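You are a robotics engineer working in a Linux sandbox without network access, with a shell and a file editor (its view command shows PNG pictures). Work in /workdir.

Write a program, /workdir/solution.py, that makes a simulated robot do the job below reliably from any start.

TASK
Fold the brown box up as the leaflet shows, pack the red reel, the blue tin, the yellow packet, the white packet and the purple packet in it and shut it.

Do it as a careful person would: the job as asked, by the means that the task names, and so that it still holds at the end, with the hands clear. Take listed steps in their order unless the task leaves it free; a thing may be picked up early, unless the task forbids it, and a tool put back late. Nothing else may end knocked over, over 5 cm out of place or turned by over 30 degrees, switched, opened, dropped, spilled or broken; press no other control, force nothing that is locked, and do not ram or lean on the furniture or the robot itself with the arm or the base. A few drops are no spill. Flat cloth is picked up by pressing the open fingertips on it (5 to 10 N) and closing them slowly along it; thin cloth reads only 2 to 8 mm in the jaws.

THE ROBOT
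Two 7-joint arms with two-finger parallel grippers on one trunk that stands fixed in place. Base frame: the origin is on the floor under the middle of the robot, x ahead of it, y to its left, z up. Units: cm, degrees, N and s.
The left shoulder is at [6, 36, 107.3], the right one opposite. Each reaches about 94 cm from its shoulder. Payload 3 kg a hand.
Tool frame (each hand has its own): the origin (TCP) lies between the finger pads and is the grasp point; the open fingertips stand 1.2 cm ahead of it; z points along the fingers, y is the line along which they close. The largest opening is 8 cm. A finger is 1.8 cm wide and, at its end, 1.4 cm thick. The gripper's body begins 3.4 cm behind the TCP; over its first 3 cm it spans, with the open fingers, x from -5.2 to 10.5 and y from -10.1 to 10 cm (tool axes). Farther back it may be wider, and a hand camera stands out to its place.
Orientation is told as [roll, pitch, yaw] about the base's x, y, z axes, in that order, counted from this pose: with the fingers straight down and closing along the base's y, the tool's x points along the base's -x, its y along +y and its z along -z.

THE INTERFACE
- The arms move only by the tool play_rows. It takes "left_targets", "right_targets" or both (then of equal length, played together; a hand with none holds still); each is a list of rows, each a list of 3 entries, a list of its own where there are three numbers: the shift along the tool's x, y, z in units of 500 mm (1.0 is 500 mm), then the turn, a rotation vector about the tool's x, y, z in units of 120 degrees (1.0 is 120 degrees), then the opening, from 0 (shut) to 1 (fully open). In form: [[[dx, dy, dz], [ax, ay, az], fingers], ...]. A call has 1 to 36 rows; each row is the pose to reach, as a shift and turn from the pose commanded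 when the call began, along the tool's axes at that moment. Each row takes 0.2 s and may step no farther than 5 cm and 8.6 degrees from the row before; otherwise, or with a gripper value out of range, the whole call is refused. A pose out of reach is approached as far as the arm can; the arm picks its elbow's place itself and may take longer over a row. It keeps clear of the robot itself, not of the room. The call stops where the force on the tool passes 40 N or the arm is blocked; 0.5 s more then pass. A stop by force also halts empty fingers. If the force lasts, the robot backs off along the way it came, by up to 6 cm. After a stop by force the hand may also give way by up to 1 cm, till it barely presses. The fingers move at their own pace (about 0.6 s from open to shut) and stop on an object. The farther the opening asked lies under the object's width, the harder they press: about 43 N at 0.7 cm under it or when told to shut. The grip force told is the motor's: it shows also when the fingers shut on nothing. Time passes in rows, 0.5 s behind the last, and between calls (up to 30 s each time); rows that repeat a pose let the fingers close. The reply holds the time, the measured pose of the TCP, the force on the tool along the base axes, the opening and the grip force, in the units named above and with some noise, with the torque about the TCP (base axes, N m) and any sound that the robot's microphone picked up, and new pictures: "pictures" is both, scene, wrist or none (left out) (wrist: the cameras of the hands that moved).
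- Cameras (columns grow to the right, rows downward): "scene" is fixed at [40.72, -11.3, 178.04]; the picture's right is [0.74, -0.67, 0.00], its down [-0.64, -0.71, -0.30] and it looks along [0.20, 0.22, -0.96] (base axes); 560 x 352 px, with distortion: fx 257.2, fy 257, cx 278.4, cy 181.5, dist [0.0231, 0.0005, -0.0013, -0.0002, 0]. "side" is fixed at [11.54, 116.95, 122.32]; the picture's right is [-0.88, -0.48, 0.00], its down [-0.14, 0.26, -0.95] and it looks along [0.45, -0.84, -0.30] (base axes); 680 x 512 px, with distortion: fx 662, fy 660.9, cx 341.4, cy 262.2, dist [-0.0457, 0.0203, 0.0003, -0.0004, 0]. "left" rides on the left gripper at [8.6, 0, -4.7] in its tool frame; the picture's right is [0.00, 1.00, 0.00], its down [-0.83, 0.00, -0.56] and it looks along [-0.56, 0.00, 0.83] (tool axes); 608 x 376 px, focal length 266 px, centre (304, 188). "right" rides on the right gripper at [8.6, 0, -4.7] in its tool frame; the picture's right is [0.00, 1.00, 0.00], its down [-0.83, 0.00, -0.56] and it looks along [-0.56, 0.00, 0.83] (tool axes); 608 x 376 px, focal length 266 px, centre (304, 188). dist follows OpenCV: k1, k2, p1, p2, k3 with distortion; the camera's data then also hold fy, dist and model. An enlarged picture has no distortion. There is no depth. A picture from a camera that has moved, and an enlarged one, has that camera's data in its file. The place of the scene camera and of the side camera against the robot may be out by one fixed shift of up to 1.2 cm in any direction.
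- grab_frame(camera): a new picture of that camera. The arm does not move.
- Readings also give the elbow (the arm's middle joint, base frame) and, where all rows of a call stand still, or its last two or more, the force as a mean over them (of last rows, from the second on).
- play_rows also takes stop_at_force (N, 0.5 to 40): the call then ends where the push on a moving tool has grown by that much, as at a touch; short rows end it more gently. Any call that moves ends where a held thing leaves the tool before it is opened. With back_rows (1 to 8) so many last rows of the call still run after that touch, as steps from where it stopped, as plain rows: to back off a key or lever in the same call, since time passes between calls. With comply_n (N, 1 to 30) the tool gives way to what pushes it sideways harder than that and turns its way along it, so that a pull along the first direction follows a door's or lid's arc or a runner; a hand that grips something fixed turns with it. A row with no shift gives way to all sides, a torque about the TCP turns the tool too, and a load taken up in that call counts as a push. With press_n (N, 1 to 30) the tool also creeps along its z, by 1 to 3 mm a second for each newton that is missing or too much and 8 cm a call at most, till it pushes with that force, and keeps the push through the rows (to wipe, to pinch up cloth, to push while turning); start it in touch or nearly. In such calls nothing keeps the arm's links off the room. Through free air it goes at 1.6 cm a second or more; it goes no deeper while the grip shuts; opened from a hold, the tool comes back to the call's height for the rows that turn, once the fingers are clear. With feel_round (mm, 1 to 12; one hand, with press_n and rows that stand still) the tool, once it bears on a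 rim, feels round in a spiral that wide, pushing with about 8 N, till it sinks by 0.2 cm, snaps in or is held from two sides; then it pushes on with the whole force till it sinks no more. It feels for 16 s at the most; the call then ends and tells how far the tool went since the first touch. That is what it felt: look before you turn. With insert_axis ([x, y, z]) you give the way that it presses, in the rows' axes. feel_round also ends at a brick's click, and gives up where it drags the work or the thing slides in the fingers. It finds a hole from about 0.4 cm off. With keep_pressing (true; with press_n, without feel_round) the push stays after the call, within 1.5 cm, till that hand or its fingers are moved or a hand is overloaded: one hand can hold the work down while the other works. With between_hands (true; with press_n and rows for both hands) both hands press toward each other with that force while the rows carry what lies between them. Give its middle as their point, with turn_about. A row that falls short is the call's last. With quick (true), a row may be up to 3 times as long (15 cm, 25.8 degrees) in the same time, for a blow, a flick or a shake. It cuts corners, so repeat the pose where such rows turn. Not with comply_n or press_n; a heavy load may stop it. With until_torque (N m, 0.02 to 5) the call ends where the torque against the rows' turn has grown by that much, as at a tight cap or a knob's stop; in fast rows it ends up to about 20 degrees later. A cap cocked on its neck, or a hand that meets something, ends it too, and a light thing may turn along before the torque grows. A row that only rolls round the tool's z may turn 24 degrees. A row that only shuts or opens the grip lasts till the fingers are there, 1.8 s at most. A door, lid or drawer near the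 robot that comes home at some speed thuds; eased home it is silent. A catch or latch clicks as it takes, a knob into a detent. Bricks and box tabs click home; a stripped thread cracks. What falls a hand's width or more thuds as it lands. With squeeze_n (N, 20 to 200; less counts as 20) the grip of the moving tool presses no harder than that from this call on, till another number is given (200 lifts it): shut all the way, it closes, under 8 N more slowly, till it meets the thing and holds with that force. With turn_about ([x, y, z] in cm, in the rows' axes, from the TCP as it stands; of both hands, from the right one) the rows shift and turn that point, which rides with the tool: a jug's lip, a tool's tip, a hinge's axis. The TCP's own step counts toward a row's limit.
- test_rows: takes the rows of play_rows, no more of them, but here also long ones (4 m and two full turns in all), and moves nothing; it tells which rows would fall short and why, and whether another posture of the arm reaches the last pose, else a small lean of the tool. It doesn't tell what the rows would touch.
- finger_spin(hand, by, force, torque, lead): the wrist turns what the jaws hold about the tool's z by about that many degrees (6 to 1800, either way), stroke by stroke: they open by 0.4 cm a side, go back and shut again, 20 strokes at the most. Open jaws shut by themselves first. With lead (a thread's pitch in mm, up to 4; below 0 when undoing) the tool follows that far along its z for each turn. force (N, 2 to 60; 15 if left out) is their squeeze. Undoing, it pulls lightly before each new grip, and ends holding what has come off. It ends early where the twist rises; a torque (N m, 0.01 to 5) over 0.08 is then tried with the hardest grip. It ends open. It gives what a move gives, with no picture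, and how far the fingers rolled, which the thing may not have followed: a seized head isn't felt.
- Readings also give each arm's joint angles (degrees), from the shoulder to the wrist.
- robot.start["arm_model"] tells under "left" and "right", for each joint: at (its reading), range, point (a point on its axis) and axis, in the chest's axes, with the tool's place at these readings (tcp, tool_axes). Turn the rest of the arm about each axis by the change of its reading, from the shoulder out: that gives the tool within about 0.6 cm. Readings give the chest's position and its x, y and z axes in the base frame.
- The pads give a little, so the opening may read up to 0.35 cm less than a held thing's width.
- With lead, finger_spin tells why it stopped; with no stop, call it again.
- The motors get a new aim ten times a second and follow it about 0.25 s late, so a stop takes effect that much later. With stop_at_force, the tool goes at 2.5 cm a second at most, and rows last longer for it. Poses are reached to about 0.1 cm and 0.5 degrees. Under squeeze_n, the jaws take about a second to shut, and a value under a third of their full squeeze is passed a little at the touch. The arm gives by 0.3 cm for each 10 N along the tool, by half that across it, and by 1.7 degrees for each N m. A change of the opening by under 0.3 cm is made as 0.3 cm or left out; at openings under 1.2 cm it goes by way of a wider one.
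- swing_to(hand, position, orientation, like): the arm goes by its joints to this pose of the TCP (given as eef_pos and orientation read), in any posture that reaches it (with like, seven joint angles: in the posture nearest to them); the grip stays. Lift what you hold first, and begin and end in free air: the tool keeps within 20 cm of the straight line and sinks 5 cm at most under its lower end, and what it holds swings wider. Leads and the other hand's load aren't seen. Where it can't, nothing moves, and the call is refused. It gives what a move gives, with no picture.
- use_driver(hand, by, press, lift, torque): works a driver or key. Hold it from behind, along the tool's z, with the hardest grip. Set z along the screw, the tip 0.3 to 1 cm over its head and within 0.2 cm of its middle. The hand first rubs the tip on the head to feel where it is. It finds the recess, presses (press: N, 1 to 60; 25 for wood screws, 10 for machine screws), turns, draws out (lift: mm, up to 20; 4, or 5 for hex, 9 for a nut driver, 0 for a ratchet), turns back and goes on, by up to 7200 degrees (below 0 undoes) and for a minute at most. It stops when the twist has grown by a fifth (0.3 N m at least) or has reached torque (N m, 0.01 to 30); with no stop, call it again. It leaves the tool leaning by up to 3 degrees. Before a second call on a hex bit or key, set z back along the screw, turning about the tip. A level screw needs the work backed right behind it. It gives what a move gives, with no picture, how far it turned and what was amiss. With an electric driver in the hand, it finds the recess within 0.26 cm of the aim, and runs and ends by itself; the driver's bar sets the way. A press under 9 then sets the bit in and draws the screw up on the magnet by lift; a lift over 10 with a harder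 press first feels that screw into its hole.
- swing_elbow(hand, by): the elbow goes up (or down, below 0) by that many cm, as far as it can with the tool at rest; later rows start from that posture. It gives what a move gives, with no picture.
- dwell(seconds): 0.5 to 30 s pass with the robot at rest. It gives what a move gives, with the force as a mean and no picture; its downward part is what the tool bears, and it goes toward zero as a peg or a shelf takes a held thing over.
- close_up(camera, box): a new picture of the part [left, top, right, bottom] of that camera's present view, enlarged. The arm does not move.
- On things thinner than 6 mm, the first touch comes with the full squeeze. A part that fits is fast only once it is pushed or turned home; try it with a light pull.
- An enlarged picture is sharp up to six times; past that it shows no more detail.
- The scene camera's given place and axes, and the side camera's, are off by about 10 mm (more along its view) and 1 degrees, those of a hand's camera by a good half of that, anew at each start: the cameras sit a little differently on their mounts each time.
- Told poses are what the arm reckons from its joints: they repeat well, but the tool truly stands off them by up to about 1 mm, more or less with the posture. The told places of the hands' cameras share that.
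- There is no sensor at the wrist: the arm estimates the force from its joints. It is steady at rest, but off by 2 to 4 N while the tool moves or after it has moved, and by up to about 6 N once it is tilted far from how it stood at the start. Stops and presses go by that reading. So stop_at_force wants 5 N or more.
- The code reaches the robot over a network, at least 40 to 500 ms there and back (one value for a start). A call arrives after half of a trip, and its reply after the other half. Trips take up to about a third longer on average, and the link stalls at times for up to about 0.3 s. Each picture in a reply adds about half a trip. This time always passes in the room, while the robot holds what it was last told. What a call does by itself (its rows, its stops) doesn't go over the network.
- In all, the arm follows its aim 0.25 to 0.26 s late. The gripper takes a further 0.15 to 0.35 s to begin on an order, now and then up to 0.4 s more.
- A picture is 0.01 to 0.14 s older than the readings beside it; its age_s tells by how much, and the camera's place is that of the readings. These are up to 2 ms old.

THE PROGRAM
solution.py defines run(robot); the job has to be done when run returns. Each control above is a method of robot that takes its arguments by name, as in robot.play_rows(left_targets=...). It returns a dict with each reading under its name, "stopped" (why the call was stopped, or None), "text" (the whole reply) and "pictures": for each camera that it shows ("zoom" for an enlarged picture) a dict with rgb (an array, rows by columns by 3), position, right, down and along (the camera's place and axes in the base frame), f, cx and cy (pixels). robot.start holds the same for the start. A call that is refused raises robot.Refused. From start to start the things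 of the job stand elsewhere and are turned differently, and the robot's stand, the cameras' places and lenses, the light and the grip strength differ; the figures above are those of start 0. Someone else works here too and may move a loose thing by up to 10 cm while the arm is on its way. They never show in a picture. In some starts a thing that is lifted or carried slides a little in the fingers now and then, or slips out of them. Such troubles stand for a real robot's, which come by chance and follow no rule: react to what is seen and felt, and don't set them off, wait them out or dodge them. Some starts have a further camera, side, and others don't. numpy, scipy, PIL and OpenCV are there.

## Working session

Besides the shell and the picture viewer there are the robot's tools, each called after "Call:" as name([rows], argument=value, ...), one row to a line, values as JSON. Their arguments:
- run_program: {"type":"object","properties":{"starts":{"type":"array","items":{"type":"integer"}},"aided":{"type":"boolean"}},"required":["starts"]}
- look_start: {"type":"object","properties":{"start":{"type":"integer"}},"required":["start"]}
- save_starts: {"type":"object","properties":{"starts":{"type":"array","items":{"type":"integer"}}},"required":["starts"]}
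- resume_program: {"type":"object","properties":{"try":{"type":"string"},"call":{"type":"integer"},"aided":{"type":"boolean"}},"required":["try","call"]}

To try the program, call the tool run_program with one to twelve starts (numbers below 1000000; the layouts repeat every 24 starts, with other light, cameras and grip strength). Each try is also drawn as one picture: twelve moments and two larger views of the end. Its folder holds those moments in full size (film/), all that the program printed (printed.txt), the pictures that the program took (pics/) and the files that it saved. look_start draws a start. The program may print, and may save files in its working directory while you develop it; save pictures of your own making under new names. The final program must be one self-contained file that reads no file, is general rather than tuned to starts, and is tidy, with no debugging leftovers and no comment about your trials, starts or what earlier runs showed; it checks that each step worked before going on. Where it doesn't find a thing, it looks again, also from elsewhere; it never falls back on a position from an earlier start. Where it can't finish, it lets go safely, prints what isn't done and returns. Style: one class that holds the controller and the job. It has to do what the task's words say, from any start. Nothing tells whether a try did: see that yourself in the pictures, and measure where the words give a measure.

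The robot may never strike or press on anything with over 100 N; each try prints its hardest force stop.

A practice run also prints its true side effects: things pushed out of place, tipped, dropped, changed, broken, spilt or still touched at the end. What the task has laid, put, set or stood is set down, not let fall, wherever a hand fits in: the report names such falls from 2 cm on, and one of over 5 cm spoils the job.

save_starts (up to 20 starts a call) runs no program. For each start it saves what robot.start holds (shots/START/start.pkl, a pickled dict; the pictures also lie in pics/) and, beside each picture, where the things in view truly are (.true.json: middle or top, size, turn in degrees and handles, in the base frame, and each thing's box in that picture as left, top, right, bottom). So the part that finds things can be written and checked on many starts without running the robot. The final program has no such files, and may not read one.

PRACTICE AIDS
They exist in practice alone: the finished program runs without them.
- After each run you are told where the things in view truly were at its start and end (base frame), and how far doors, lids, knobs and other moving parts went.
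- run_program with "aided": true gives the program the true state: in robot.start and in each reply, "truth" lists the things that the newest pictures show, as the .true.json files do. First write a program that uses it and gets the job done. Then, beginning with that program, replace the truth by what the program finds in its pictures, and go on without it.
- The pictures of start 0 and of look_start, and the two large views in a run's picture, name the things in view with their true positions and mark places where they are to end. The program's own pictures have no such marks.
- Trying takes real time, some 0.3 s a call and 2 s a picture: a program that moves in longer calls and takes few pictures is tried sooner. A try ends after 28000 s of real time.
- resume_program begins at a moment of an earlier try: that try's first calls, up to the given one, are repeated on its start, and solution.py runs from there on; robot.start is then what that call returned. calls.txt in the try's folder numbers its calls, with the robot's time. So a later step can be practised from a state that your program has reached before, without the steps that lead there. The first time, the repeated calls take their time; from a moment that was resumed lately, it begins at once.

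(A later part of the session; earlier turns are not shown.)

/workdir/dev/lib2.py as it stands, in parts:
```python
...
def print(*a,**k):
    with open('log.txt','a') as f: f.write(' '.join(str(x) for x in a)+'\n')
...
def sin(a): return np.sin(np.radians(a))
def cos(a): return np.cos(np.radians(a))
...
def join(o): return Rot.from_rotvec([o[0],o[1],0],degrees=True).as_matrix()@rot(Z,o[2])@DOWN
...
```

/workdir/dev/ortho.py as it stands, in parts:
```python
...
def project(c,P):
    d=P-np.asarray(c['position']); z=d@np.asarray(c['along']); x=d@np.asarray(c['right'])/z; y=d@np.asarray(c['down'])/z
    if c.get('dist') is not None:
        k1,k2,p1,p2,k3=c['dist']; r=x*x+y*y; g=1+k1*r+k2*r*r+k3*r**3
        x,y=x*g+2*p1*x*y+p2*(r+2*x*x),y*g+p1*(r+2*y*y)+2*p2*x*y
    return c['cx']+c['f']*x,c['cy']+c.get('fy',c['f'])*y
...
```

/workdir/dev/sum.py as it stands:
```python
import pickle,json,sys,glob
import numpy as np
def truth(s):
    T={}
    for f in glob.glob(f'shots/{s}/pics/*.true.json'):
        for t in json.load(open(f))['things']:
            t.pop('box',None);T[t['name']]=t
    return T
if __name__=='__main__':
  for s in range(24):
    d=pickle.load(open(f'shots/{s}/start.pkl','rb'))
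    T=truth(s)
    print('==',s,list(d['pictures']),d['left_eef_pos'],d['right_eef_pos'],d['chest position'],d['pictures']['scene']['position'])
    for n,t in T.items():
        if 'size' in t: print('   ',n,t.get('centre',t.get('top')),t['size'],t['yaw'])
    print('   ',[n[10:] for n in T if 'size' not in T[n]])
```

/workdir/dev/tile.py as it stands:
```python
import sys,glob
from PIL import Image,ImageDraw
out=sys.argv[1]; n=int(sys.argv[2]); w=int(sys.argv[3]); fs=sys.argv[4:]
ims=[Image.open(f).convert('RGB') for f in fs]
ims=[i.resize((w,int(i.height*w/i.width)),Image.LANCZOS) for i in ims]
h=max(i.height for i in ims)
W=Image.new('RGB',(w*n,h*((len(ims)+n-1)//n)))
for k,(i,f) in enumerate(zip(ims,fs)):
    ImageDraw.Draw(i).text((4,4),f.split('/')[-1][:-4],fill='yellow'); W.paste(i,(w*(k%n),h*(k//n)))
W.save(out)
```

Call:
run_program(starts=[22,9,4], aided=true)

```text
start 22: the program ran to its end; ended at 49 s after 26 calls; force stops 0; side effects: none; picture: runs/046_start22/film.png
truly, at the start (base frame, cm): brown box middle [67.5, -12.2, 74.1], turned -168.0 degrees; red reel middle [77.7, 18.5, 74.9], turned 175.0 degrees; brown box inside top [67.6, -12.4, 74.3], turned -168.0 degrees; blue tin middle [62.8, 26.7, 74.9], turned 33.0 degrees; yellow packet middle [87.2, 18.4, 74.9], turned 137.0 degrees; white packet middle [60.9, -56.9, 74.8], turned -155.0 degrees; purple packet middle [90.9, -61.5, 74.9], turned 32.0 degrees; brown box inner wall middle [64.0, 4.6, 74.1], turned to -0.0 degrees (shut 90.0, open 0.0); brown box wall top middle [64.6, 1.8, 74.1], turned to -0.0 degrees (shut 90.0, open 0.0); brown box right front ear middle [52.7, -3.9, 74.1], turned to -0.0 degrees (shut 90.0, open 0.0); brown box front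 wall middle [65.2, -1.1, 74.1], turned to -0.0 degrees (shut 90.0, open 0.0); brown box right back ear middle [57.3, -25.9, 74.1], turned to 0.0 degrees (shut 90.0, open 0.0); brown box right lid wing middle [60.7, -36.6, 74.1], turned to 0.0 degrees (shut 90.0, open 0.0); brown box right side middle [55.0, -14.9, 74.1], turned to 0.0 degrees (shut 90.0, open 0.0); brown box left front ear middle [77.8, 1.4, 74.1], turned to -0.0 degrees (shut 90.0, open 0.0); brown box back wall middle [69.9, -23.3, 74.1], turned to -0.0 degrees (shut 90.0, open 0.0)
truly, at the end (base frame, cm): brown box middle [67.5, -12.2, 74.1], turned -168.0 degrees; red reel middle [76.3, 17.7, 74.9], turned -175.0 degrees; brown box inside top [67.6, -12.4, 74.3], turned -168.0 degrees; blue tin middle [62.8, 26.7, 74.9], turned 33.0 degrees; yellow packet middle [80.4, 20.0, 74.9], turned 137.0 degrees; white packet middle [60.9, -56.9, 74.8], turned -155.0 degrees; purple packet middle [90.9, -61.5, 74.9], turned 32.0 degrees; brown box lid flap middle [74.2, -44.0, 74.1], turned to 0.0 degrees (shut 90.0, open 0.0); brown box left lid wing middle [83.7, -31.8, 74.1], turned to 0.0 degrees (shut 90.0, open 0.0); brown box lid middle [72.1, -33.9, 74.1], turned to 0.0 degrees (shut 90.0, open 0.0); brown box right lid wing middle [60.7, -36.6, 74.1], turned to 0.0 degrees (shut 90.0, open 0.0); brown box left back ear middle [82.4, -20.6, 74.1], turned to 0.0 degrees (shut 90.0, open 0.0); brown box back wall middle [69.9, -23.3, 74.1], turned to -0.0 degrees (shut 90.0, open 0.0); leaflet middle [104.6, -18.7, 87.3], turned -75.0 degrees
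truly, parts that move: brown box inner wall turns from 90 (shut) to 0 (open) degrees: -0 at the start, -0 to -0 on the way, -0 at the end; brown box wall top turns from 90 (shut) to 0 (open) degrees: -0 at the start, -0 to -0 on the way, -0 at the end; brown box right front ear turns from 90 (shut) to 0 (open) degrees: -0 at the start, -0 to -0 on the way, -0 at the end; brown box front wall turns from 90 (shut) to 0 (open) degrees: -0 at the start, -0 to -0 on the way, -0 at the end; brown box right back ear turns from 90 (shut) to 0 (open) degrees: 0 at the start, 0 to 0 on the way, 0 at the end; brown box right lid wing turns from 90 (shut) to 0 (open) degrees: 0 at the start, 0 to 0 on the way, 0 at the end; brown box right side turns from 90 (shut) to 0 (open) degrees: 0 at the start, 0 to 0 on the way, 0 at the end; brown box left front ear turns from 90 (shut) to 0 (open) degrees: -0 at the start, -0 to -0 on the way, -0 at the end

start 9: the program ran to its end; ended at 60 s after 26 calls; force stops 0; side effects: none; picture: runs/046_start9/film.png
truly, at the start (base frame, cm): brown box middle [66.5, 3.1, 74.1], turned 153.0 degrees; red reel middle [76.9, 34.7, 74.9], turned -82.0 degrees; brown box inside top [66.4, 2.9, 74.3], turned 153.0 degrees; blue tin middle [93.0, 42.9, 74.9], turned 72.0 degrees; yellow packet middle [64.1, 34.8, 74.9], turned -116.0 degrees; white packet middle [90.7, -40.4, 74.8], turned -73.0 degrees; purple packet middle [64.8, -38.2, 74.9], turned -97.0 degrees; brown box left lid wing middle [66.8, -22.3, 74.1], turned to 0.0 degrees (shut 90.0, open 0.0); brown box lid middle [56.5, -16.6, 74.1], turned to -0.0 degrees (shut 90.0, open 0.0); brown box lid flap middle [51.8, -25.9, 74.1], turned to 0.0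 degrees (shut 90.0, open 0.0); brown box left back ear middle [72.8, -12.7, 74.1], turned to 0.0 degrees (shut 90.0, open 0.0); brown box back wall middle [61.3, -7.0, 74.1], turned to -0.0 degrees (shut 90.0, open 0.0); brown box right lid wing middle [45.8, -11.6, 74.1], turned to 0.0 degrees (shut 90.0, open 0.0); brown box right back ear middle [50.0, -1.1, 74.1], turned to 0.0 degrees (shut 90.0, open 0.0); brown box left side middle [77.9, -2.7, 74.1], turned to 0.0 degrees (shut 90.0, open 0.0); brown box right side middle [55.0, 8.9, 74.1], turned to 0.0 degrees (shut 90.0, open 0.0)
truly, at the end (base frame, cm): brown box middle [66.5, 3.1, 74.1], turned 153.0 degrees; red reel middle [76.9, 34.7, 74.9], turned -82.0 degrees; brown box inside top [66.4, 2.9, 74.3], turned 153.0 degrees; blue tin middle [85.9, 42.3, 74.9], turned 72.0 degrees; yellow packet middle [64.1, 34.8, 74.9], turned -116.0 degrees; white packet middle [83.7, -40.0, 74.8], turned -73.0 degrees; purple packet middle [64.8, -38.2, 74.9], turned -97.0 degrees; brown box lid flap middle [51.8, -25.9, 74.1], turned to 0.0 degrees (shut 90.0, open 0.0)
truly, parts that move: brown box left lid wing turns from 90 (shut) to 0 (open) degrees: 0 at the start, 0 to 0 on the way, 0 at the end; brown box lid turns from 90 (shut) to 0 (open) degrees: -0 at the start, -0 to -0 on the way, -0 at the end; brown box lid flap turns from 90 (shut) to 0 (open) degrees: 0 at the start, 0 to 0 on the way, 0 at the end; brown box left back ear turns from 90 (shut) to 0 (open) degrees: 0 at the start, 0 to 0 on the way, 0 at the end; brown box back wall turns from 90 (shut) to 0 (open) degrees: -0 at the start, -0 to -0 on the way, -0 at the end; brown box right lid wing turns from 90 (shut) to 0 (open) degrees: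 0 at the start, 0 to 0 on the way, 0 at the end; brown box right back ear turns from 90 (shut) to 0 (open) degrees: 0 at the start, 0 to 0 on the way, 0 at the end; brown box left side turns from 90 (shut) to 0 (open) degrees: 0 at the start, 0 to 0 on the way, 0 at the end

start 4: the program ran to its end; ended at 39 s after 21 calls; force stops 0; side effects: none; picture: runs/046_start4/film.png
truly, at the start (base frame, cm): brown box middle [64.2, 3.2, 74.1], turned 161.0 degrees; red reel middle [55.6, 26.5, 74.9], turned 90.0 degrees; brown box inside top [64.2, 3.1, 74.3], turned 161.0 degrees; blue tin middle [66.7, 38.0, 74.9], turned -33.0 degrees; yellow packet middle [91.8, 35.5, 74.9], turned -98.0 degrees; white packet middle [78.7, -37.1, 74.8], turned -37.0 degrees; purple packet middle [69.5, -40.8, 74.9], turned 125.0 degrees; brown box lid flap middle [53.6, -27.5, 74.1], turned to 0.0 degrees (shut 90.0, open 0.0); brown box lid middle [57.0, -17.7, 74.1], turned to 0.0 degrees (shut 90.0, open 0.0); brown box left lid wing middle [68.0, -21.9, 74.1], turned to 0.0 degrees (shut 90.0, open 0.0); brown box right lid wing middle [45.8, -14.1, 74.1], turned to 0.0 degrees (shut 90.0, open 0.0); brown box back wall middle [60.5, -7.5, 74.1], turned to -0.0 degrees (shut 90.0, open 0.0); brown box left back ear middle [72.6, -11.6, 74.1], turned to 0.0 degrees (shut 90.0, open 0.0); brown box right back ear middle [48.5, -3.2, 74.1], turned to 0.0 degrees (shut 90.0, open 0.0); brown box left side middle [76.3, -1.0, 74.1], turned to 0.0 degrees (shut 90.0, open 0.0); brown box right side middle [52.1, 7.4, 74.1], turned to 0.0 degrees (shut 90.0, open 0.0)
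truly, at the end (base frame, cm): brown box middle [64.2, 3.2, 74.1], turned 161.0 degrees; red reel middle [55.6, 26.5, 74.9], turned 90.0 degrees; brown box inside top [64.2, 3.1, 74.3], turned 161.0 degrees; blue tin middle [66.7, 38.0, 74.9], turned -33.0 degrees; yellow packet middle [84.9, 35.5, 74.9], turned -98.0 degrees; white packet middle [78.7, -37.1, 74.8], turned -37.0 degrees; purple packet middle [69.5, -40.8, 74.9], turned 125.0 degrees; brown box lid flap middle [53.6, -27.5, 74.1], turned to 0.0 degrees (shut 90.0, open 0.0)
truly, parts that move: brown box lid flap turns from 90 (shut) to 0 (open) degrees: 0 at the start, 0 to 0 on the way, 0 at the end; brown box lid turns from 90 (shut) to 0 (open) degrees: 0 at the start, 0 to 0 on the way, 0 at the end; brown box left lid wing turns from 90 (shut) to 0 (open) degrees: 0 at the start, 0 to 0 on the way, 0 at the end; brown box right lid wing turns from 90 (shut) to 0 (open) degrees: 0 at the start, 0 to 0 on the way, 0 at the end; brown box back wall turns from 90 (shut) to 0 (open) degrees: -0 at the start, -0 to -0 on the way, -0 at the end; brown box left back ear turns from 90 (shut) to 0 (open) degrees: 0 at the start, 0 to 0 on the way, 0 at the end; brown box right back ear turns from 90 (shut) to 0 (open) degrees: 0 at the start, 0 to 0 on the way, 0 at the end; brown box left side turns from 90 (shut) to 0 (open) degrees: 0 at the start, 0 to 0 on the way, 0 at the end
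```

```bash
cd /workdir && for r in $(ls -d runs/*/ | sort -V | tail -3); do echo $r; grep -v '^  #.* at \|^#' $r/log.txt; done; L=$(ls -d runs/046_start4); python3 dev/tile.py /tmp/a.png 4 400 $(ls $L/pics/*_left.png | tail -4) $(ls $L/pics/*_right.png | tail -4)
```

```text
runs/046_start4/
yellow packet [91.8 35.5 74.9] D 86 lean 25 F [-1.2 -1.6  2.8] tip [ 0.08 -0.01 -0.02]
  F [-1.6  2.9  6.6]
  moved 6.9 -98.0
runs/046_start9/
blue tin [93.  42.9 74.9] D 87 lean 29 F [1.5 2.2 5.1] tip [0.1  0.04 0.17]
  F [-4.1 -1.6  3.7]
  moved 7.1 72.0
white packet [ 90.7 -40.4  74.8] D 85 lean 23 F [4.2 2.4 8. ] tip [ 0.04 -0.04  0.06]
  F [-4.3 -0.8  5.2]
  moved 7.0 -73.0
runs/046_start22/
yellow packet [87.2 18.4 74.9] D 83 lean 18 F [ 0.  -2.7  5.1] tip [ 0.08 -0.1  -0.01]
  F [-2.4 -1.7  5.1]
  moved 7.0 137.0
  #15 ! right hand out of reach, approached as far as the arm can: row 3 (row 3: the arm is stretched; short by 0.4 cm and 0.0 degrees)
TROUBLE blocked
```

View /tmp/a.png

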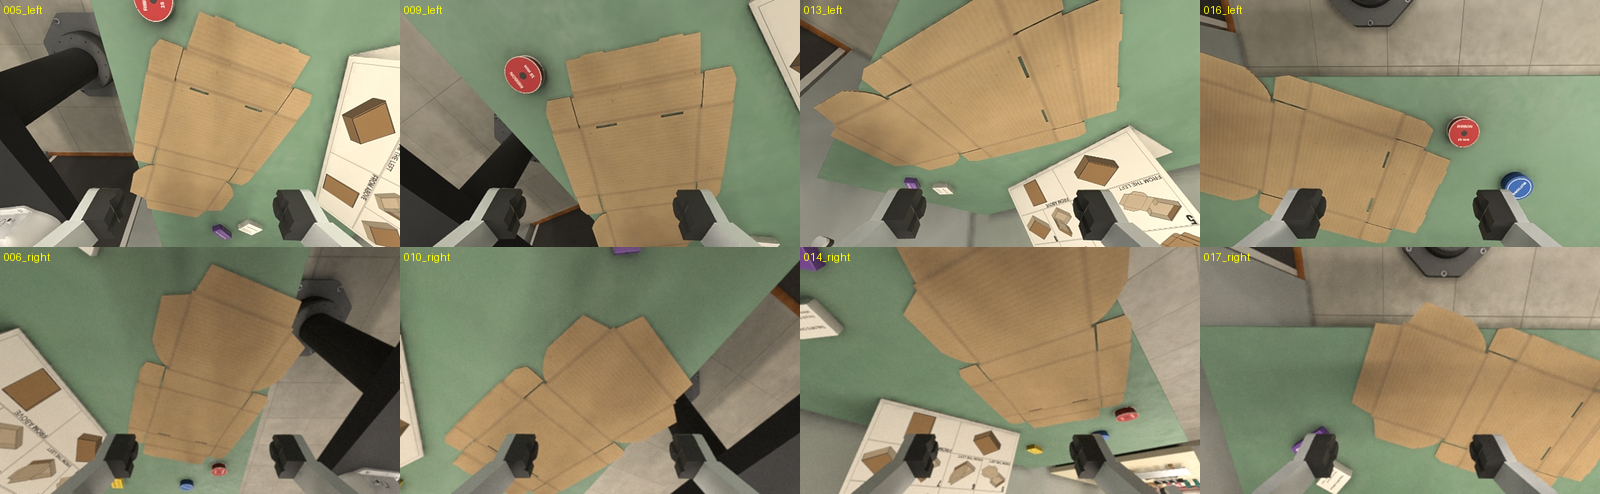

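```bash
cd /workdir && python3 - <<'E'
import sys; sys.path.insert(0,'dev')
from sum import truth
import pickle,numpy as np,cv2
from ortho import project
np.set_printoptions(suppress=True,linewidth=200,precision=2)
def chroma(rgb):
    L=np.log(rgb.astype('f')+6); return np.stack([L[...,0]-L[...,1],L[...,2]-L[...,1],L[...,1]],-1)
from collections import defaultdict
S=defaultdict(list)
for s in range(24):
    T=truth(s); d=pickle.load(open(f'shots/{s}/start.pkl','rb'))
    import json,glob
    for cam in('scene','left','right'):
        c=d['pictures'][cam]; ch=chroma(cv2.GaussianBlur(c['rgb'],(0,0),.7))
        g=(ch[...,0]<-.12)&(ch[...,1]<.1)&(ch[...,2]>3.6)
        if g.mean()<.03: print('no table',s,cam,g.mean()); continue
        tb=np.median(ch[g],0); S['table '+cam].append(tb)
        vis={t['name'] for t in json.load(open(f'shots/{s}/pics/000_{cam}.true.json'))['things']}
        for n in('brown box','red reel','blue tin','yellow packet','white packet','purple packet'):
            if n not in vis: continue
            t=T[n]; a=np.radians(t['yaw']); R=np.array([[np.cos(a),-np.sin(a)],[np.sin(a),np.cos(a)]])
            G=np.array([(i,j) for i in np.linspace(-.33,.33,9) for j in np.linspace(-.33,.33,9)])*t['size'][:2]@R.T+t['centre'][:2]
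            u,v=project(c,np.c_[G,np.full(len(G),t['foot_top_z'][1])]); ok=(u>0)&(u<ch.shape[1]-1)&(v>0)&(v<ch.shape[0]-1)
            if ok.all(): S[n].append(np.median(ch[v.round().astype(int),u.round().astype(int)],0)-tb)
        if cam=='scene':
            u,v=project(c,np.array([(x,y,0.) for x in(20,30) for y in range(-60,60,5)])); ok=(u>0)&(u<ch.shape[1]-1)&(v>0)&(v<ch.shape[0]-1)
            if ok.sum()>10: S['floor'].append(np.median(ch[v[ok].astype(int),u[ok].astype(int)],0)-tb)
for k,v in S.items(): print(k,len(v),*np.percentile(v,[0,10,50,90,100],axis=0))
E
```

```text
no table 12 scene 0.02404119318181818
no table 21 right 0.024732292833146697
table scene 23 [-0.27 -0.28  4.48] [-0.22 -0.24  4.54] [-0.17 -0.2   4.68] [-0.15 -0.16  4.84] [-0.13 -0.11  5.08]
brown box 60 [ 0.25 -0.13 -0.06] [ 0.37 -0.12 -0.01] [ 0.38 -0.12  0.1 ] [ 0.39 -0.11  0.19] [0.4  0.02 0.23]
red reel 53 [ 0.06  0.02 -0.87] [ 0.23  0.08 -0.78] [ 0.92  0.15 -0.45] [ 1.13  0.17 -0.02] [1.21 0.18 0.17]
blue tin 50 [-0.26  0.03 -0.97] [-0.17  0.16 -0.35] [-0.08  0.54 -0.16] [0.11 0.64 0.25] [0.21 0.7  0.47]
yellow packet 54 [ 0.16 -1.2  -0.97] [ 0.28 -1.12  0.24] [ 0.37 -0.94  0.3 ] [ 0.38 -0.26  0.44] [0.38 0.17 0.66]
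white packet 46 [ 0.05  0.02 -0.49] [0.19 0.11 0.2 ] [0.21 0.13 0.47] [0.22 0.14 0.6 ] [0.22 0.17 0.61]
purple packet 48 [ 0.02  0.02 -1.05] [ 0.2   0.17 -0.5 ] [ 0.47  0.64 -0.35] [ 0.51  0.7  -0.24] [0.53 0.74 0.28]
floor 23 [ 0.17  0.02 -0.32] [ 0.21  0.06 -0.21] [0.23 0.09 0.02] [0.23 0.11 0.23] [0.24 0.15 0.29]
table left 24 [-0.23 -0.26  4.65] [-0.22 -0.24  4.73] [-0.18 -0.2   4.84] [-0.14 -0.17  5.  ] [-0.13 -0.16  5.09]
table right 23 [-0.23 -0.26  4.47] [-0.2  -0.25  4.54] [-0.19 -0.21  4.66] [-0.16 -0.18  4.83] [-0.13 -0.16  4.84]
```

```bash
mkdir -p /workdir/dev/src && cd /workdir
cat > dev/src/10_head.py <<'E'
"""Folds the mailer box, packs five small things into it and shuts it.

Lengths are in cm and angles in degrees. The box frame has its origin on the table under the
middle of the box's floor, +y toward the lid and +x toward the robot once the blank is laid out.
A pose is a tuple (TCP position, tool axes, opening) in the base frame; None in a waypoint keeps
that entry as it is.
"""
import cv2
import numpy as np
from scipy import ndimage
from scipy.optimize import least_squares, linear_sum_assignment
from scipy.spatial.transform import Rotation

X, Y, Z = np.eye(3)
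DOWN = np.diag([-1.0, 1.0, -1.0])
HANDS = {"left": 1, "right": -1}

# Points of the tool: between the fingertips, their edge away from the camera, and toward it.
TIP, TOE, HEEL = (0, 0, 1.2), (-0.9, 0, 1.2), (0.9, 0, 1.2)
FINGER = 1.18

# Colours as (log red/green, log blue/green): the table's own, the others relative to it.
TABLE = (-0.18, -0.2)
CARD = (0.38, -0.12)

# Things to pack: colour, length, width, height, round.
ITEMS = {
    "yellow packet": ((0.37, -1.0), 7.0, 3.8, 1.8, False),
    "purple packet": ((0.48, 0.65), 7.8, 3.4, 1.8, False),
    "white packet": ((0.21, 0.13), 6.4, 5.0, 1.7, False),
    "red reel": ((1.0, 0.15), 5.2, 5.2, 1.9, True),
    "blue tin": ((-0.1, 0.55), 5.3, 5.3, 1.9, True),
}

THICK = 0.3
CELL = 0.25


def vec(*values):
    return np.array(values, float)


def unit(v):
    return np.asarray(v, float) / np.linalg.norm(v)


def sin(angle):
    return np.sin(np.radians(angle))


def cos(angle):
    return np.cos(np.radians(angle))


def wrap(angle, period=360):
    return (angle + period / 2) % period - period / 2


def heading(v):
    return np.degrees(np.arctan2(v[1], v[0]))


def level(angle):
    return vec(cos(angle), sin(angle), 0)


def turn(axis, angle):
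    return Rotation.from_rotvec(unit(axis) * angle, degrees=True).as_matrix()


def aim(camera, lean=0, toward=None):
    """Tool axes with the fingers down, the camera on the given side and the wrist leaning."""
    x = unit(camera)
    upright = np.column_stack([x, np.cross(x, Z), -Z])
    return turn(np.cross(Z, x if toward is None else toward), lean) @ upright


def blank_panels():
    """The blank's panels as name: (parent, hinge point, direction from the hinge, outline)."""
    def across(*rows):
        return [(x, y) for x, y in rows] + [(-x, y) for x, y in rows[::-1]]

    panels = {
        "floor": (None, None, None, across((10.15, -8.65), (10.15, 8.65))),
        "front": ("floor", (0, -8.65), -Y, across((10.3, -8.65), (10.3, -13.96))),
        "rim": ("front", (0, -13.96), -Y, across((9.9, -13.96), (9.9, -14.63))),
        "inner": ("rim", (0, -14.63), -Y, across((9.9, -14.63), (9.55, -19.7))),
        "back": ("floor", (0, 8.65), Y, across((10.15, 8.65), (10.15, 13.95))),
        "lid": ("back", (0, 13.95), Y, across((9.75, 13.95), (9.75, 30.25))),
        "flap": ("lid", (0, 30.25), Y, across((9.25, 30.25), (8.05, 34.8))),
    }
    side = [(10.15, -8.35), (15.45, -8.35), (15.45, 8.35), (10.15, 8.35)]
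    ear = [(10.45, 8.31), (15.25, 8.31), (15.25, 12.4), (14.25, 14.25), (10.45, 14.25)]
    tab = [(4.0, -19.7), (7.2, -19.7), (7.2, -20.0), (4.0, -20.0)]
    wing = [(9.75, 14.7), (10.5, 14.85), (11.5, 15.45), (12.4, 16.4), (13.4, 18.0),
            (14.2, 19.6), (14.2, 27.95), (9.75, 29.65)]
    for end, sx in (("near", 1), ("far", -1)):
        panels[f"{end} side"] = ("floor", (10.15 * sx, 0), sx * X, np.array(side) * (sx, 1))
        panels[f"{end} tab"] = ("inner", (0, -19.7), -Y, np.array(tab) * (sx, 1))
        panels[f"{end} wing"] = ("lid", (9.7 * sx, 0), sx * X, np.array(wing) * (sx, 1))
        for wall, sy in (("front", -1), ("back", 1)):
            panels[f"{end} {wall} ear"] = (f"{end} side", (0, 8.31 * sy), sy * Y,
                                           np.array(ear) * (sx, sy))
    return panels


PANELS = blank_panels()


def solids(angles):
    """The corners of each panel in the box frame, with its hinges at the given angles."""
    frames, corners = {}, {}
    for name, (parent, hinge, out, outline) in PANELS.items():
        axes, origin = frames.get(parent, (np.eye(3), np.zeros(3)))
        if angles.get(name):
            pivot = vec(*hinge, THICK / 2)
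            fold = turn(np.cross(out, Z), angles[name])
            axes, origin = axes @ fold, origin + axes @ (pivot - fold @ pivot)
        frames[name] = axes, origin
        flat = np.array([(x, y, z) for z in (0, THICK) for x, y in outline])
        corners[name] = flat @ axes.T + origin
    return corners


class BoxPacker:
    """The controller and the job."""

    def __init__(self, robot):
        self.robot = robot
        self.reading = robot.start
        self.heard = ""
        self.goal = {hand: (*self.measured(hand), robot.start[f"{hand}_width"]) for hand in HANDS}
        self.mounts = {camera: np.zeros(6) for camera in ("scene", *HANDS)}
        self.tints = {camera: vec(*TABLE) for camera in self.mounts}
        self.table = None
        self.edge = None
        self.box = None
        self.angles = {}
        self.items = {}

    # ---------------------------------------------------------------- frames

    def box_axes(self):
        return turn(Z, self.box[2])

    def to_base(self, points, box=None, table=None):
        x, y, yaw = self.box if box is None else box
        return np.asarray(points) @ turn(Z, yaw).T + (x, y, self.table if table is None else table)

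    def to_box(self, points):
        return (np.asarray(points) - (*self.box[:2], self.table)) @ self.box_axes()

    def pose(self, point, axes, opening=None, at=TIP):
        """The pose that puts the tool's point `at` on a point of the box frame."""
        return self.to_base(np.asarray(point) - axes @ at), self.box_axes() @ axes, opening

    def measured(self, hand):
        angles = Rotation.from_euler("xyz", self.reading[f"{hand}_orientation"], degrees=True)
        return vec(*self.reading[f"{hand}_eef_pos"]), angles.as_matrix() @ DOWN

E
cat > dev/src/30_vision.py <<'E'
    # ---------------------------------------------------------------- pictures

    def develop(self, camera, picture):
        """Adds to a picture its colours relative to the table's."""
        rgb = cv2.GaussianBlur(picture["rgb"].astype(np.float32), (0, 0), 0.7)
        log = np.log(rgb + 6)
        chroma = log[..., [0, 2]] - log[..., [1]]
        sample = chroma[::3, ::3][log[::3, ::3, 1] > 3.8]
        tint = self.tints[camera]
        for radius in (0.13, 0.1, 0.07, 0.05):
            near = sample[np.linalg.norm(sample - tint, axis=1) < radius]
            if len(near) > 0.02 * len(sample):
                tint = np.median(near, axis=0)
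        self.tints[camera] = tint
        chroma = (chroma - tint).astype(np.float32)
        warmth = rgb[..., 0] - np.exp(tint[0] - tint[1] + 0.05) * rgb[..., 2]
        card = (np.linalg.norm(chroma - CARD, axis=2) < 0.14) & (log[..., 1] > 3.0)
        return dict(picture, camera=camera, chroma=chroma, bright=log[..., 1],
                    warmth=warmth.astype(np.float32), card=card.astype(np.float32),
                    axes=np.column_stack([picture[k] for k in ("right", "down", "along")]))

    def project(self, picture, points, mount=None):
        mount = self.mounts[picture["camera"]] if mount is None else mount
        tilt = Rotation.from_rotvec(mount[3:], degrees=True).as_matrix()
        local = ((points - picture["position"]) @ picture["axes"] - mount[:3]) @ tilt
        depth = np.maximum(local[..., 2], 1.0)
        x, y = local[..., 0] / depth, local[..., 1] / depth
        if picture.get("dist") is not None:
            k1, k2, p1, p2, k3 = picture["dist"]
            r = x * x + y * y
            gain = 1 + k1 * r + k2 * r ** 2 + k3 * r ** 3
            x, y = (x * gain + 2 * p1 * x * y + p2 * (r + 2 * x * x),
                    y * gain + p1 * (r + 2 * y * y) + 2 * p2 * x * y)
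        return np.stack([picture["cx"] + picture["f"] * x,
                         picture["cy"] + picture.get("fy", picture["f"]) * y], axis=-1)

    @staticmethod
    def sample(image, pixels, outside=np.nan):
        return cv2.remap(image, pixels.astype(np.float32), None, cv2.INTER_LINEAR,
                         borderValue=(outside,) * 4)

    def top_view(self, picture, image, grid, height, outside=np.nan):
        """An image of the picture as it lies on a level plane, at the grid's points."""
        points = np.dstack([grid, np.full(grid.shape[:2], height)])
        return self.sample(image, self.project(picture, points), outside)

    @staticmethod
    def grid(x0=25, x1=120, y0=-85, y1=85, cell=CELL):
        return np.dstack(np.meshgrid(np.arange(x0, x1, cell), np.arange(y0, y1, cell),
                                     indexing="ij"))

    def silhouette(self, picture, bodies):
        mask = np.zeros(picture["card"].shape, np.uint8)
        for corners in bodies:
            hull = cv2.convexHull(np.int32(np.clip(self.project(picture, corners), -3e3, 3e3) * 8))
            cv2.fillConvexPoly(mask, hull, 1, shift=3)
        return mask.astype(np.float32)

    # ---------------------------------------------------------------- finding the box

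    def outline(self, picture, trusted, reach):
        """Points on the box's outline, with their normals and places as found in the picture."""
        bodies = solids(self.angles)
        mask = self.silhouette(picture, [self.to_base(c) for c in bodies.values()])
        points, normals = [], []
        for name in trusted:
            pixels = self.project(picture, self.to_base(bodies[name]))
            hull = cv2.convexHull(pixels.astype(np.float32), returnPoints=False).ravel()
            for a, b in zip(hull, np.roll(hull, -1)):
                along = pixels[b] - pixels[a]
                count = int(min(np.linalg.norm(along), 400) / 4)
                normal = unit((along[1], -along[0])) if count else None
                for share in (np.arange(count) + 0.5) / max(count, 1):
                    points.append(bodies[name][a] + share * (bodies[name][b] - bodies[name][a]))
                    normals.append(normal)
        if not points:
            return np.zeros((0, 3)), np.zeros((0, 2)), np.zeros((0, 2))
        points, normals = np.array(points), np.array(normals)
        pixels = self.project(picture, self.to_base(points))
        steps = np.arange(-reach - 4, reach + 4.1, 0.5)
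        rays = pixels[:, None] + steps[:, None] * normals[:, None]
        free = self.sample(mask, rays[:, (steps >= 2) & (steps <= 6)]).max(axis=1) < 0.5
        slope = -np.gradient(ndimage.gaussian_filter1d(self.sample(picture["warmth"], rays), 1.5),
                             axis=1)
        card = self.sample(picture["card"], rays)
        fits = (card[:, :-16] + card[:, 2:-14] > 1) & (card[:, 14:-2] + card[:, 16:] < 1)
        score = np.nan_to_num(slope[:, 8:-8] * fits)
        best = score.argmax(axis=1) + 8
        rows = np.arange(len(points))
        before, peak, after = (slope[rows, best + k] for k in (-1, 0, 1))
        keep = free & (score.max(axis=1) > 1) & (peak >= before) & (peak > after)
        shift = 0.25 * (after - before)[keep] / (2 * peak - before - after)[keep]
        found = pixels[keep] + (steps[best[keep]] + shift)[:, None] * normals[keep]
        return points[keep], normals[keep], found

    def fit_box(self, pictures, trusted, reaches=(12, 6, 3), calibrate=False):
        """Fits the box's place to its outline; returns how many points agree with the fit.

        To calibrate, the table's height and the cameras' places on their mounts are fitted too.
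        """
        cameras = sorted({p["camera"] for p in pictures}) if calibrate else []
        spread = np.ravel([[1.0] * 6 if c == "scene" else [0.5] * 6 for c in cameras])

        def misses(values):
            mounts = {**self.mounts, **dict(zip(cameras, values[4:].reshape(-1, 6)))}
            table = values[3] if calibrate else self.table
            out = [np.sum(normals * (self.project(p, self.to_base(points, values[:3], table),
                                                  mounts[p["camera"]]) - found), axis=1)
                   for p, (points, normals, found) in zip(pictures, marks)]
            return np.concatenate([*out, 0.5 * values[4:] / spread])

        for reach in reaches:
            marks = [self.outline(p, trusted, reach) for p in pictures]
            if sum(len(m[0]) for m in marks) < 20:
                return 0
            start = np.concatenate([self.box, [self.table] * calibrate,
                                    *(self.mounts[c] for c in cameras)])
            result = least_squares(misses, start, loss="cauchy", f_scale=reach / 5, max_nfev=25)
            self.box = result.x[:3]
            if calibrate:
                self.table = result.x[3]
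                self.mounts.update(zip(cameras, result.x[4:].reshape(-1, 6)))
        return int(np.sum(np.abs(result.fun) < 1.0))

    def spot_blank(self, picture):
        """Finds the flat blank, and by its size the table's height, without any first guess."""
        cell, depth = 0.5, 100.0
        grid = self.grid(10, 130, -80, 80, cell)
        plane = picture["position"][2] - depth
        seen = ndimage.binary_opening(self.top_view(picture, picture["card"], grid, plane, 0) > 0.5)
        labels, count = ndimage.label(ndimage.binary_closing(seen))
        if not count:
            return False
        blob = ndimage.binary_fill_holes(labels == np.bincount(labels[labels > 0]).argmax())
        model_grid = self.grid(-16, 16, -21, 36, cell)
        model = np.zeros(model_grid.shape[:2], np.uint8)
        for *_, outline in PANELS.values():
            cv2.fillConvexPoly(model, np.int32((outline - model_grid[0, 0])[:, ::-1] / cell * 8),
                               1, shift=3)
        shape = model_grid[ndimage.binary_erosion(model) > 0]
        scale = np.sqrt((len(shape) + model.sum()) / 2 / blob.sum())
        middle, below = grid[blob].mean(axis=0), picture["position"][:2]

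        def overlap(yaw):
            points = middle + (shape - shape.mean(axis=0)) @ turn(Z, yaw)[:2, :2].T / scale
            return ndimage.map_coordinates(blob, ((points - grid[0, 0]) / cell).T, order=0).mean()

        yaw = max(range(360), key=overlap)
        origin = below + (middle - below) * scale - turn(Z, yaw)[:2, :2] @ shape.mean(axis=0)
        self.box, self.table = vec(*origin, yaw), picture["position"][2] - depth * scale
        return overlap(yaw) > 0.9 and 0.6 < scale < 1.8

    def find_edge(self, pictures):
        """The x of the table's near edge."""
        grid, starts = self.grid(25, 75, -50, 50), []
        for picture in pictures:
            off = np.linalg.norm(self.top_view(picture, picture["chroma"], grid, self.table), axis=2)
            green = ndimage.binary_opening(off < 0.12, np.ones((9, 1)))
            first = green.argmax(axis=0)
            columns = np.flatnonzero(first > 4)
            columns = columns[np.isfinite(off[first[columns] - 4, columns])]
            starts.extend(grid[first[columns], columns, 0] - CELL / 2)
        starts = np.array(starts)
        support = np.abs(starts[:, None] - starts) < 0.4
        return float(starts[support[support.sum(axis=1).argmax()]].mean())

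E
cat > dev/t_cal.py <<'E'
import pickle,sys,time,glob,types
src=''.join(open(f'dev/src/{n}.py').read() for n in('10_head','30_vision')); exec(src)
np.set_printoptions(suppress=True,linewidth=200,precision=2)
def new(s=0):
    return BoxPacker(types.SimpleNamespace(start=pickle.load(open(f'shots/{s}/start.pkl','rb'))))
if __name__=='__main__':
  for f in sorted(glob.glob('runs/046*/data.pkl')):
    D=pickle.load(open(f,'rb')); b=new(); t=time.time()
    sc=b.develop('scene',D['scene']); ok=b.spot_blank(sc); print(f,ok,b.box,b.table,'true',D['T']['brown box']['centre'],round(D['yaw'],2))
    P=[sc]+[b.develop(h,p) for h,_,p in D['views']]
    n=b.fit_box(P,list(PANELS),(30,20,10,5,3,3),True); print(' ',n,b.box,round(b.table,3),b.mounts,'edge',b.find_edge(P[1:5]),round(time.time()-t,1))
    box=b.box.copy()
    for p in P:
        b.box=box.copy(); pts,nr,fd=b.outline(p,list(PANELS),3); r=np.sum(nr*(fd-b.project(p,b.to_base(pts))),1); n=b.fit_box([p],list(PANELS),(3,)); print('   ',p['camera'],len(r),'res',round(r.mean(),2),round(r.std(),2),'alone',b.box-box)
E
python3 dev/t_cal.py
```

```text
runs/046_start22/data.pkl True [ 66.27  -9.38 193.  ] 73.67281017931438 true [67.5, -12.2, 74.1] -168.0
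  1914 [ 67.56 -12.13 191.75] 73.994 {'scene': array([ 1.2 ,  0.04, -0.05, -0.1 ,  0.83,  0.67]), 'left': array([ 0.3 , -0.68, -0.26, -0.34,  1.07, -0.44]), 'right': array([ 0.41,  0.81,  1.16, -0.23, -0.1 , -0.23])} edge 51.11824324324324 1.1
    scene 133 res 0.03 0.21 alone [ 0. -0. -0.]
    left 228 res -0.07 0.18 alone [-0.01 -0.01 -0.02]
    right 245 res 0.07 0.22 alone [ 0.    0.   -0.01]
    left 216 res 0.09 0.25 alone [-0.    0.03  0.02]
    right 204 res 0.04 0.21 alone [-0.01 -0.01  0.  ]
    left 210 res -0.09 0.22 alone [ 0.01  0.02 -0.02]
    right 267 res 0.04 0.25 alone [-0.01  0.01  0.04]
    left 208 res 0.01 0.31 alone [ 0.01 -0.01  0.  ]
    right 208 res 0.1 0.42 alone [ 0.   -0.07  0.02]
runs/046_start4/data.pkl True [ 63.15   4.32 160.  ] 73.91291044464964 true [64.2, 3.2, 74.1] 161.0
  1868 [ 64.22   3.24 160.87] 74.032 {'scene': array([-0.13,  0.1 ,  0.83, -0.28, -0.63, -0.42]), 'left': array([ 0.23, -0.24,  0.43, -0.54, -0.63, -0.04]), 'right': array([-0.16, -0.26, -0.73,  0.1 ,  0.19, -0.33])} edge 46.12825732899023 1.0
    scene 99 res 0.02 0.18 alone [0. 0. 0.]
    left 237 res 0.26 0.28 alone [-0.    0.02 -0.03]
    right 232 res 0.1 0.32 alone [-0.    0.   -0.01]
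    left 203 res 0.05 0.29 alone [-0.01  0.01 -0.01]
    right 220 res 0.12 0.36 alone [-0.01 -0.02 -0.01]
    left 263 res -0.2 0.28 alone [ 0.02 -0.   -0.04]
    right 209 res 0.0 0.24 alone [-0.01  0.01  0.04]
    left 208 res 0.01 0.28 alone [ 0.01  0.01 -0.01]
    right 206 res 0.06 0.36 alone [-0.01 -0.04  0.03]
runs/046_start9/data.pkl True [ 68.34   4.36 153.  ] 72.7208001214233 true [66.5, 3.1, 74.1] 153.0
  1864 [ 66.59   3.18 153.05] 74.089 {'scene': array([ 0.59, -0.2 , -0.24,  0.83, -0.68,  0.55]), 'left': array([-0.15,  0.08,  0.19, -0.07, -0.19, -0.21]), 'right': array([ 0.16, -0.38, -0.8 , -0.37, -0.51,  0.05])} edge 51.24252988047809 1.0
    scene 111 res 0.03 0.2 alone [0. 0. 0.]
    left 228 res 0.11 0.32 alone [-0.01  0.04  0.01]
    right 235 res 0.07 0.43 alone [-0.01 -0.04 -0.03]
    left 199 res 0.07 0.38 alone [-0.02  0.03  0.02]
    right 231 res -0.07 0.41 alone [-0.05 -0.   -0.02]
    left 290 res -0.12 0.42 alone [ 0.04  0.01 -0.04]
    right 206 res 0.06 0.39 alone [-0.04 -0.04  0.02]
    left 205 res 0.11 0.36 alone [ 0.01  0.01 -0.02]
    right 215 res 0.28 0.7 alone [-0.   -0.12  0.03]
```

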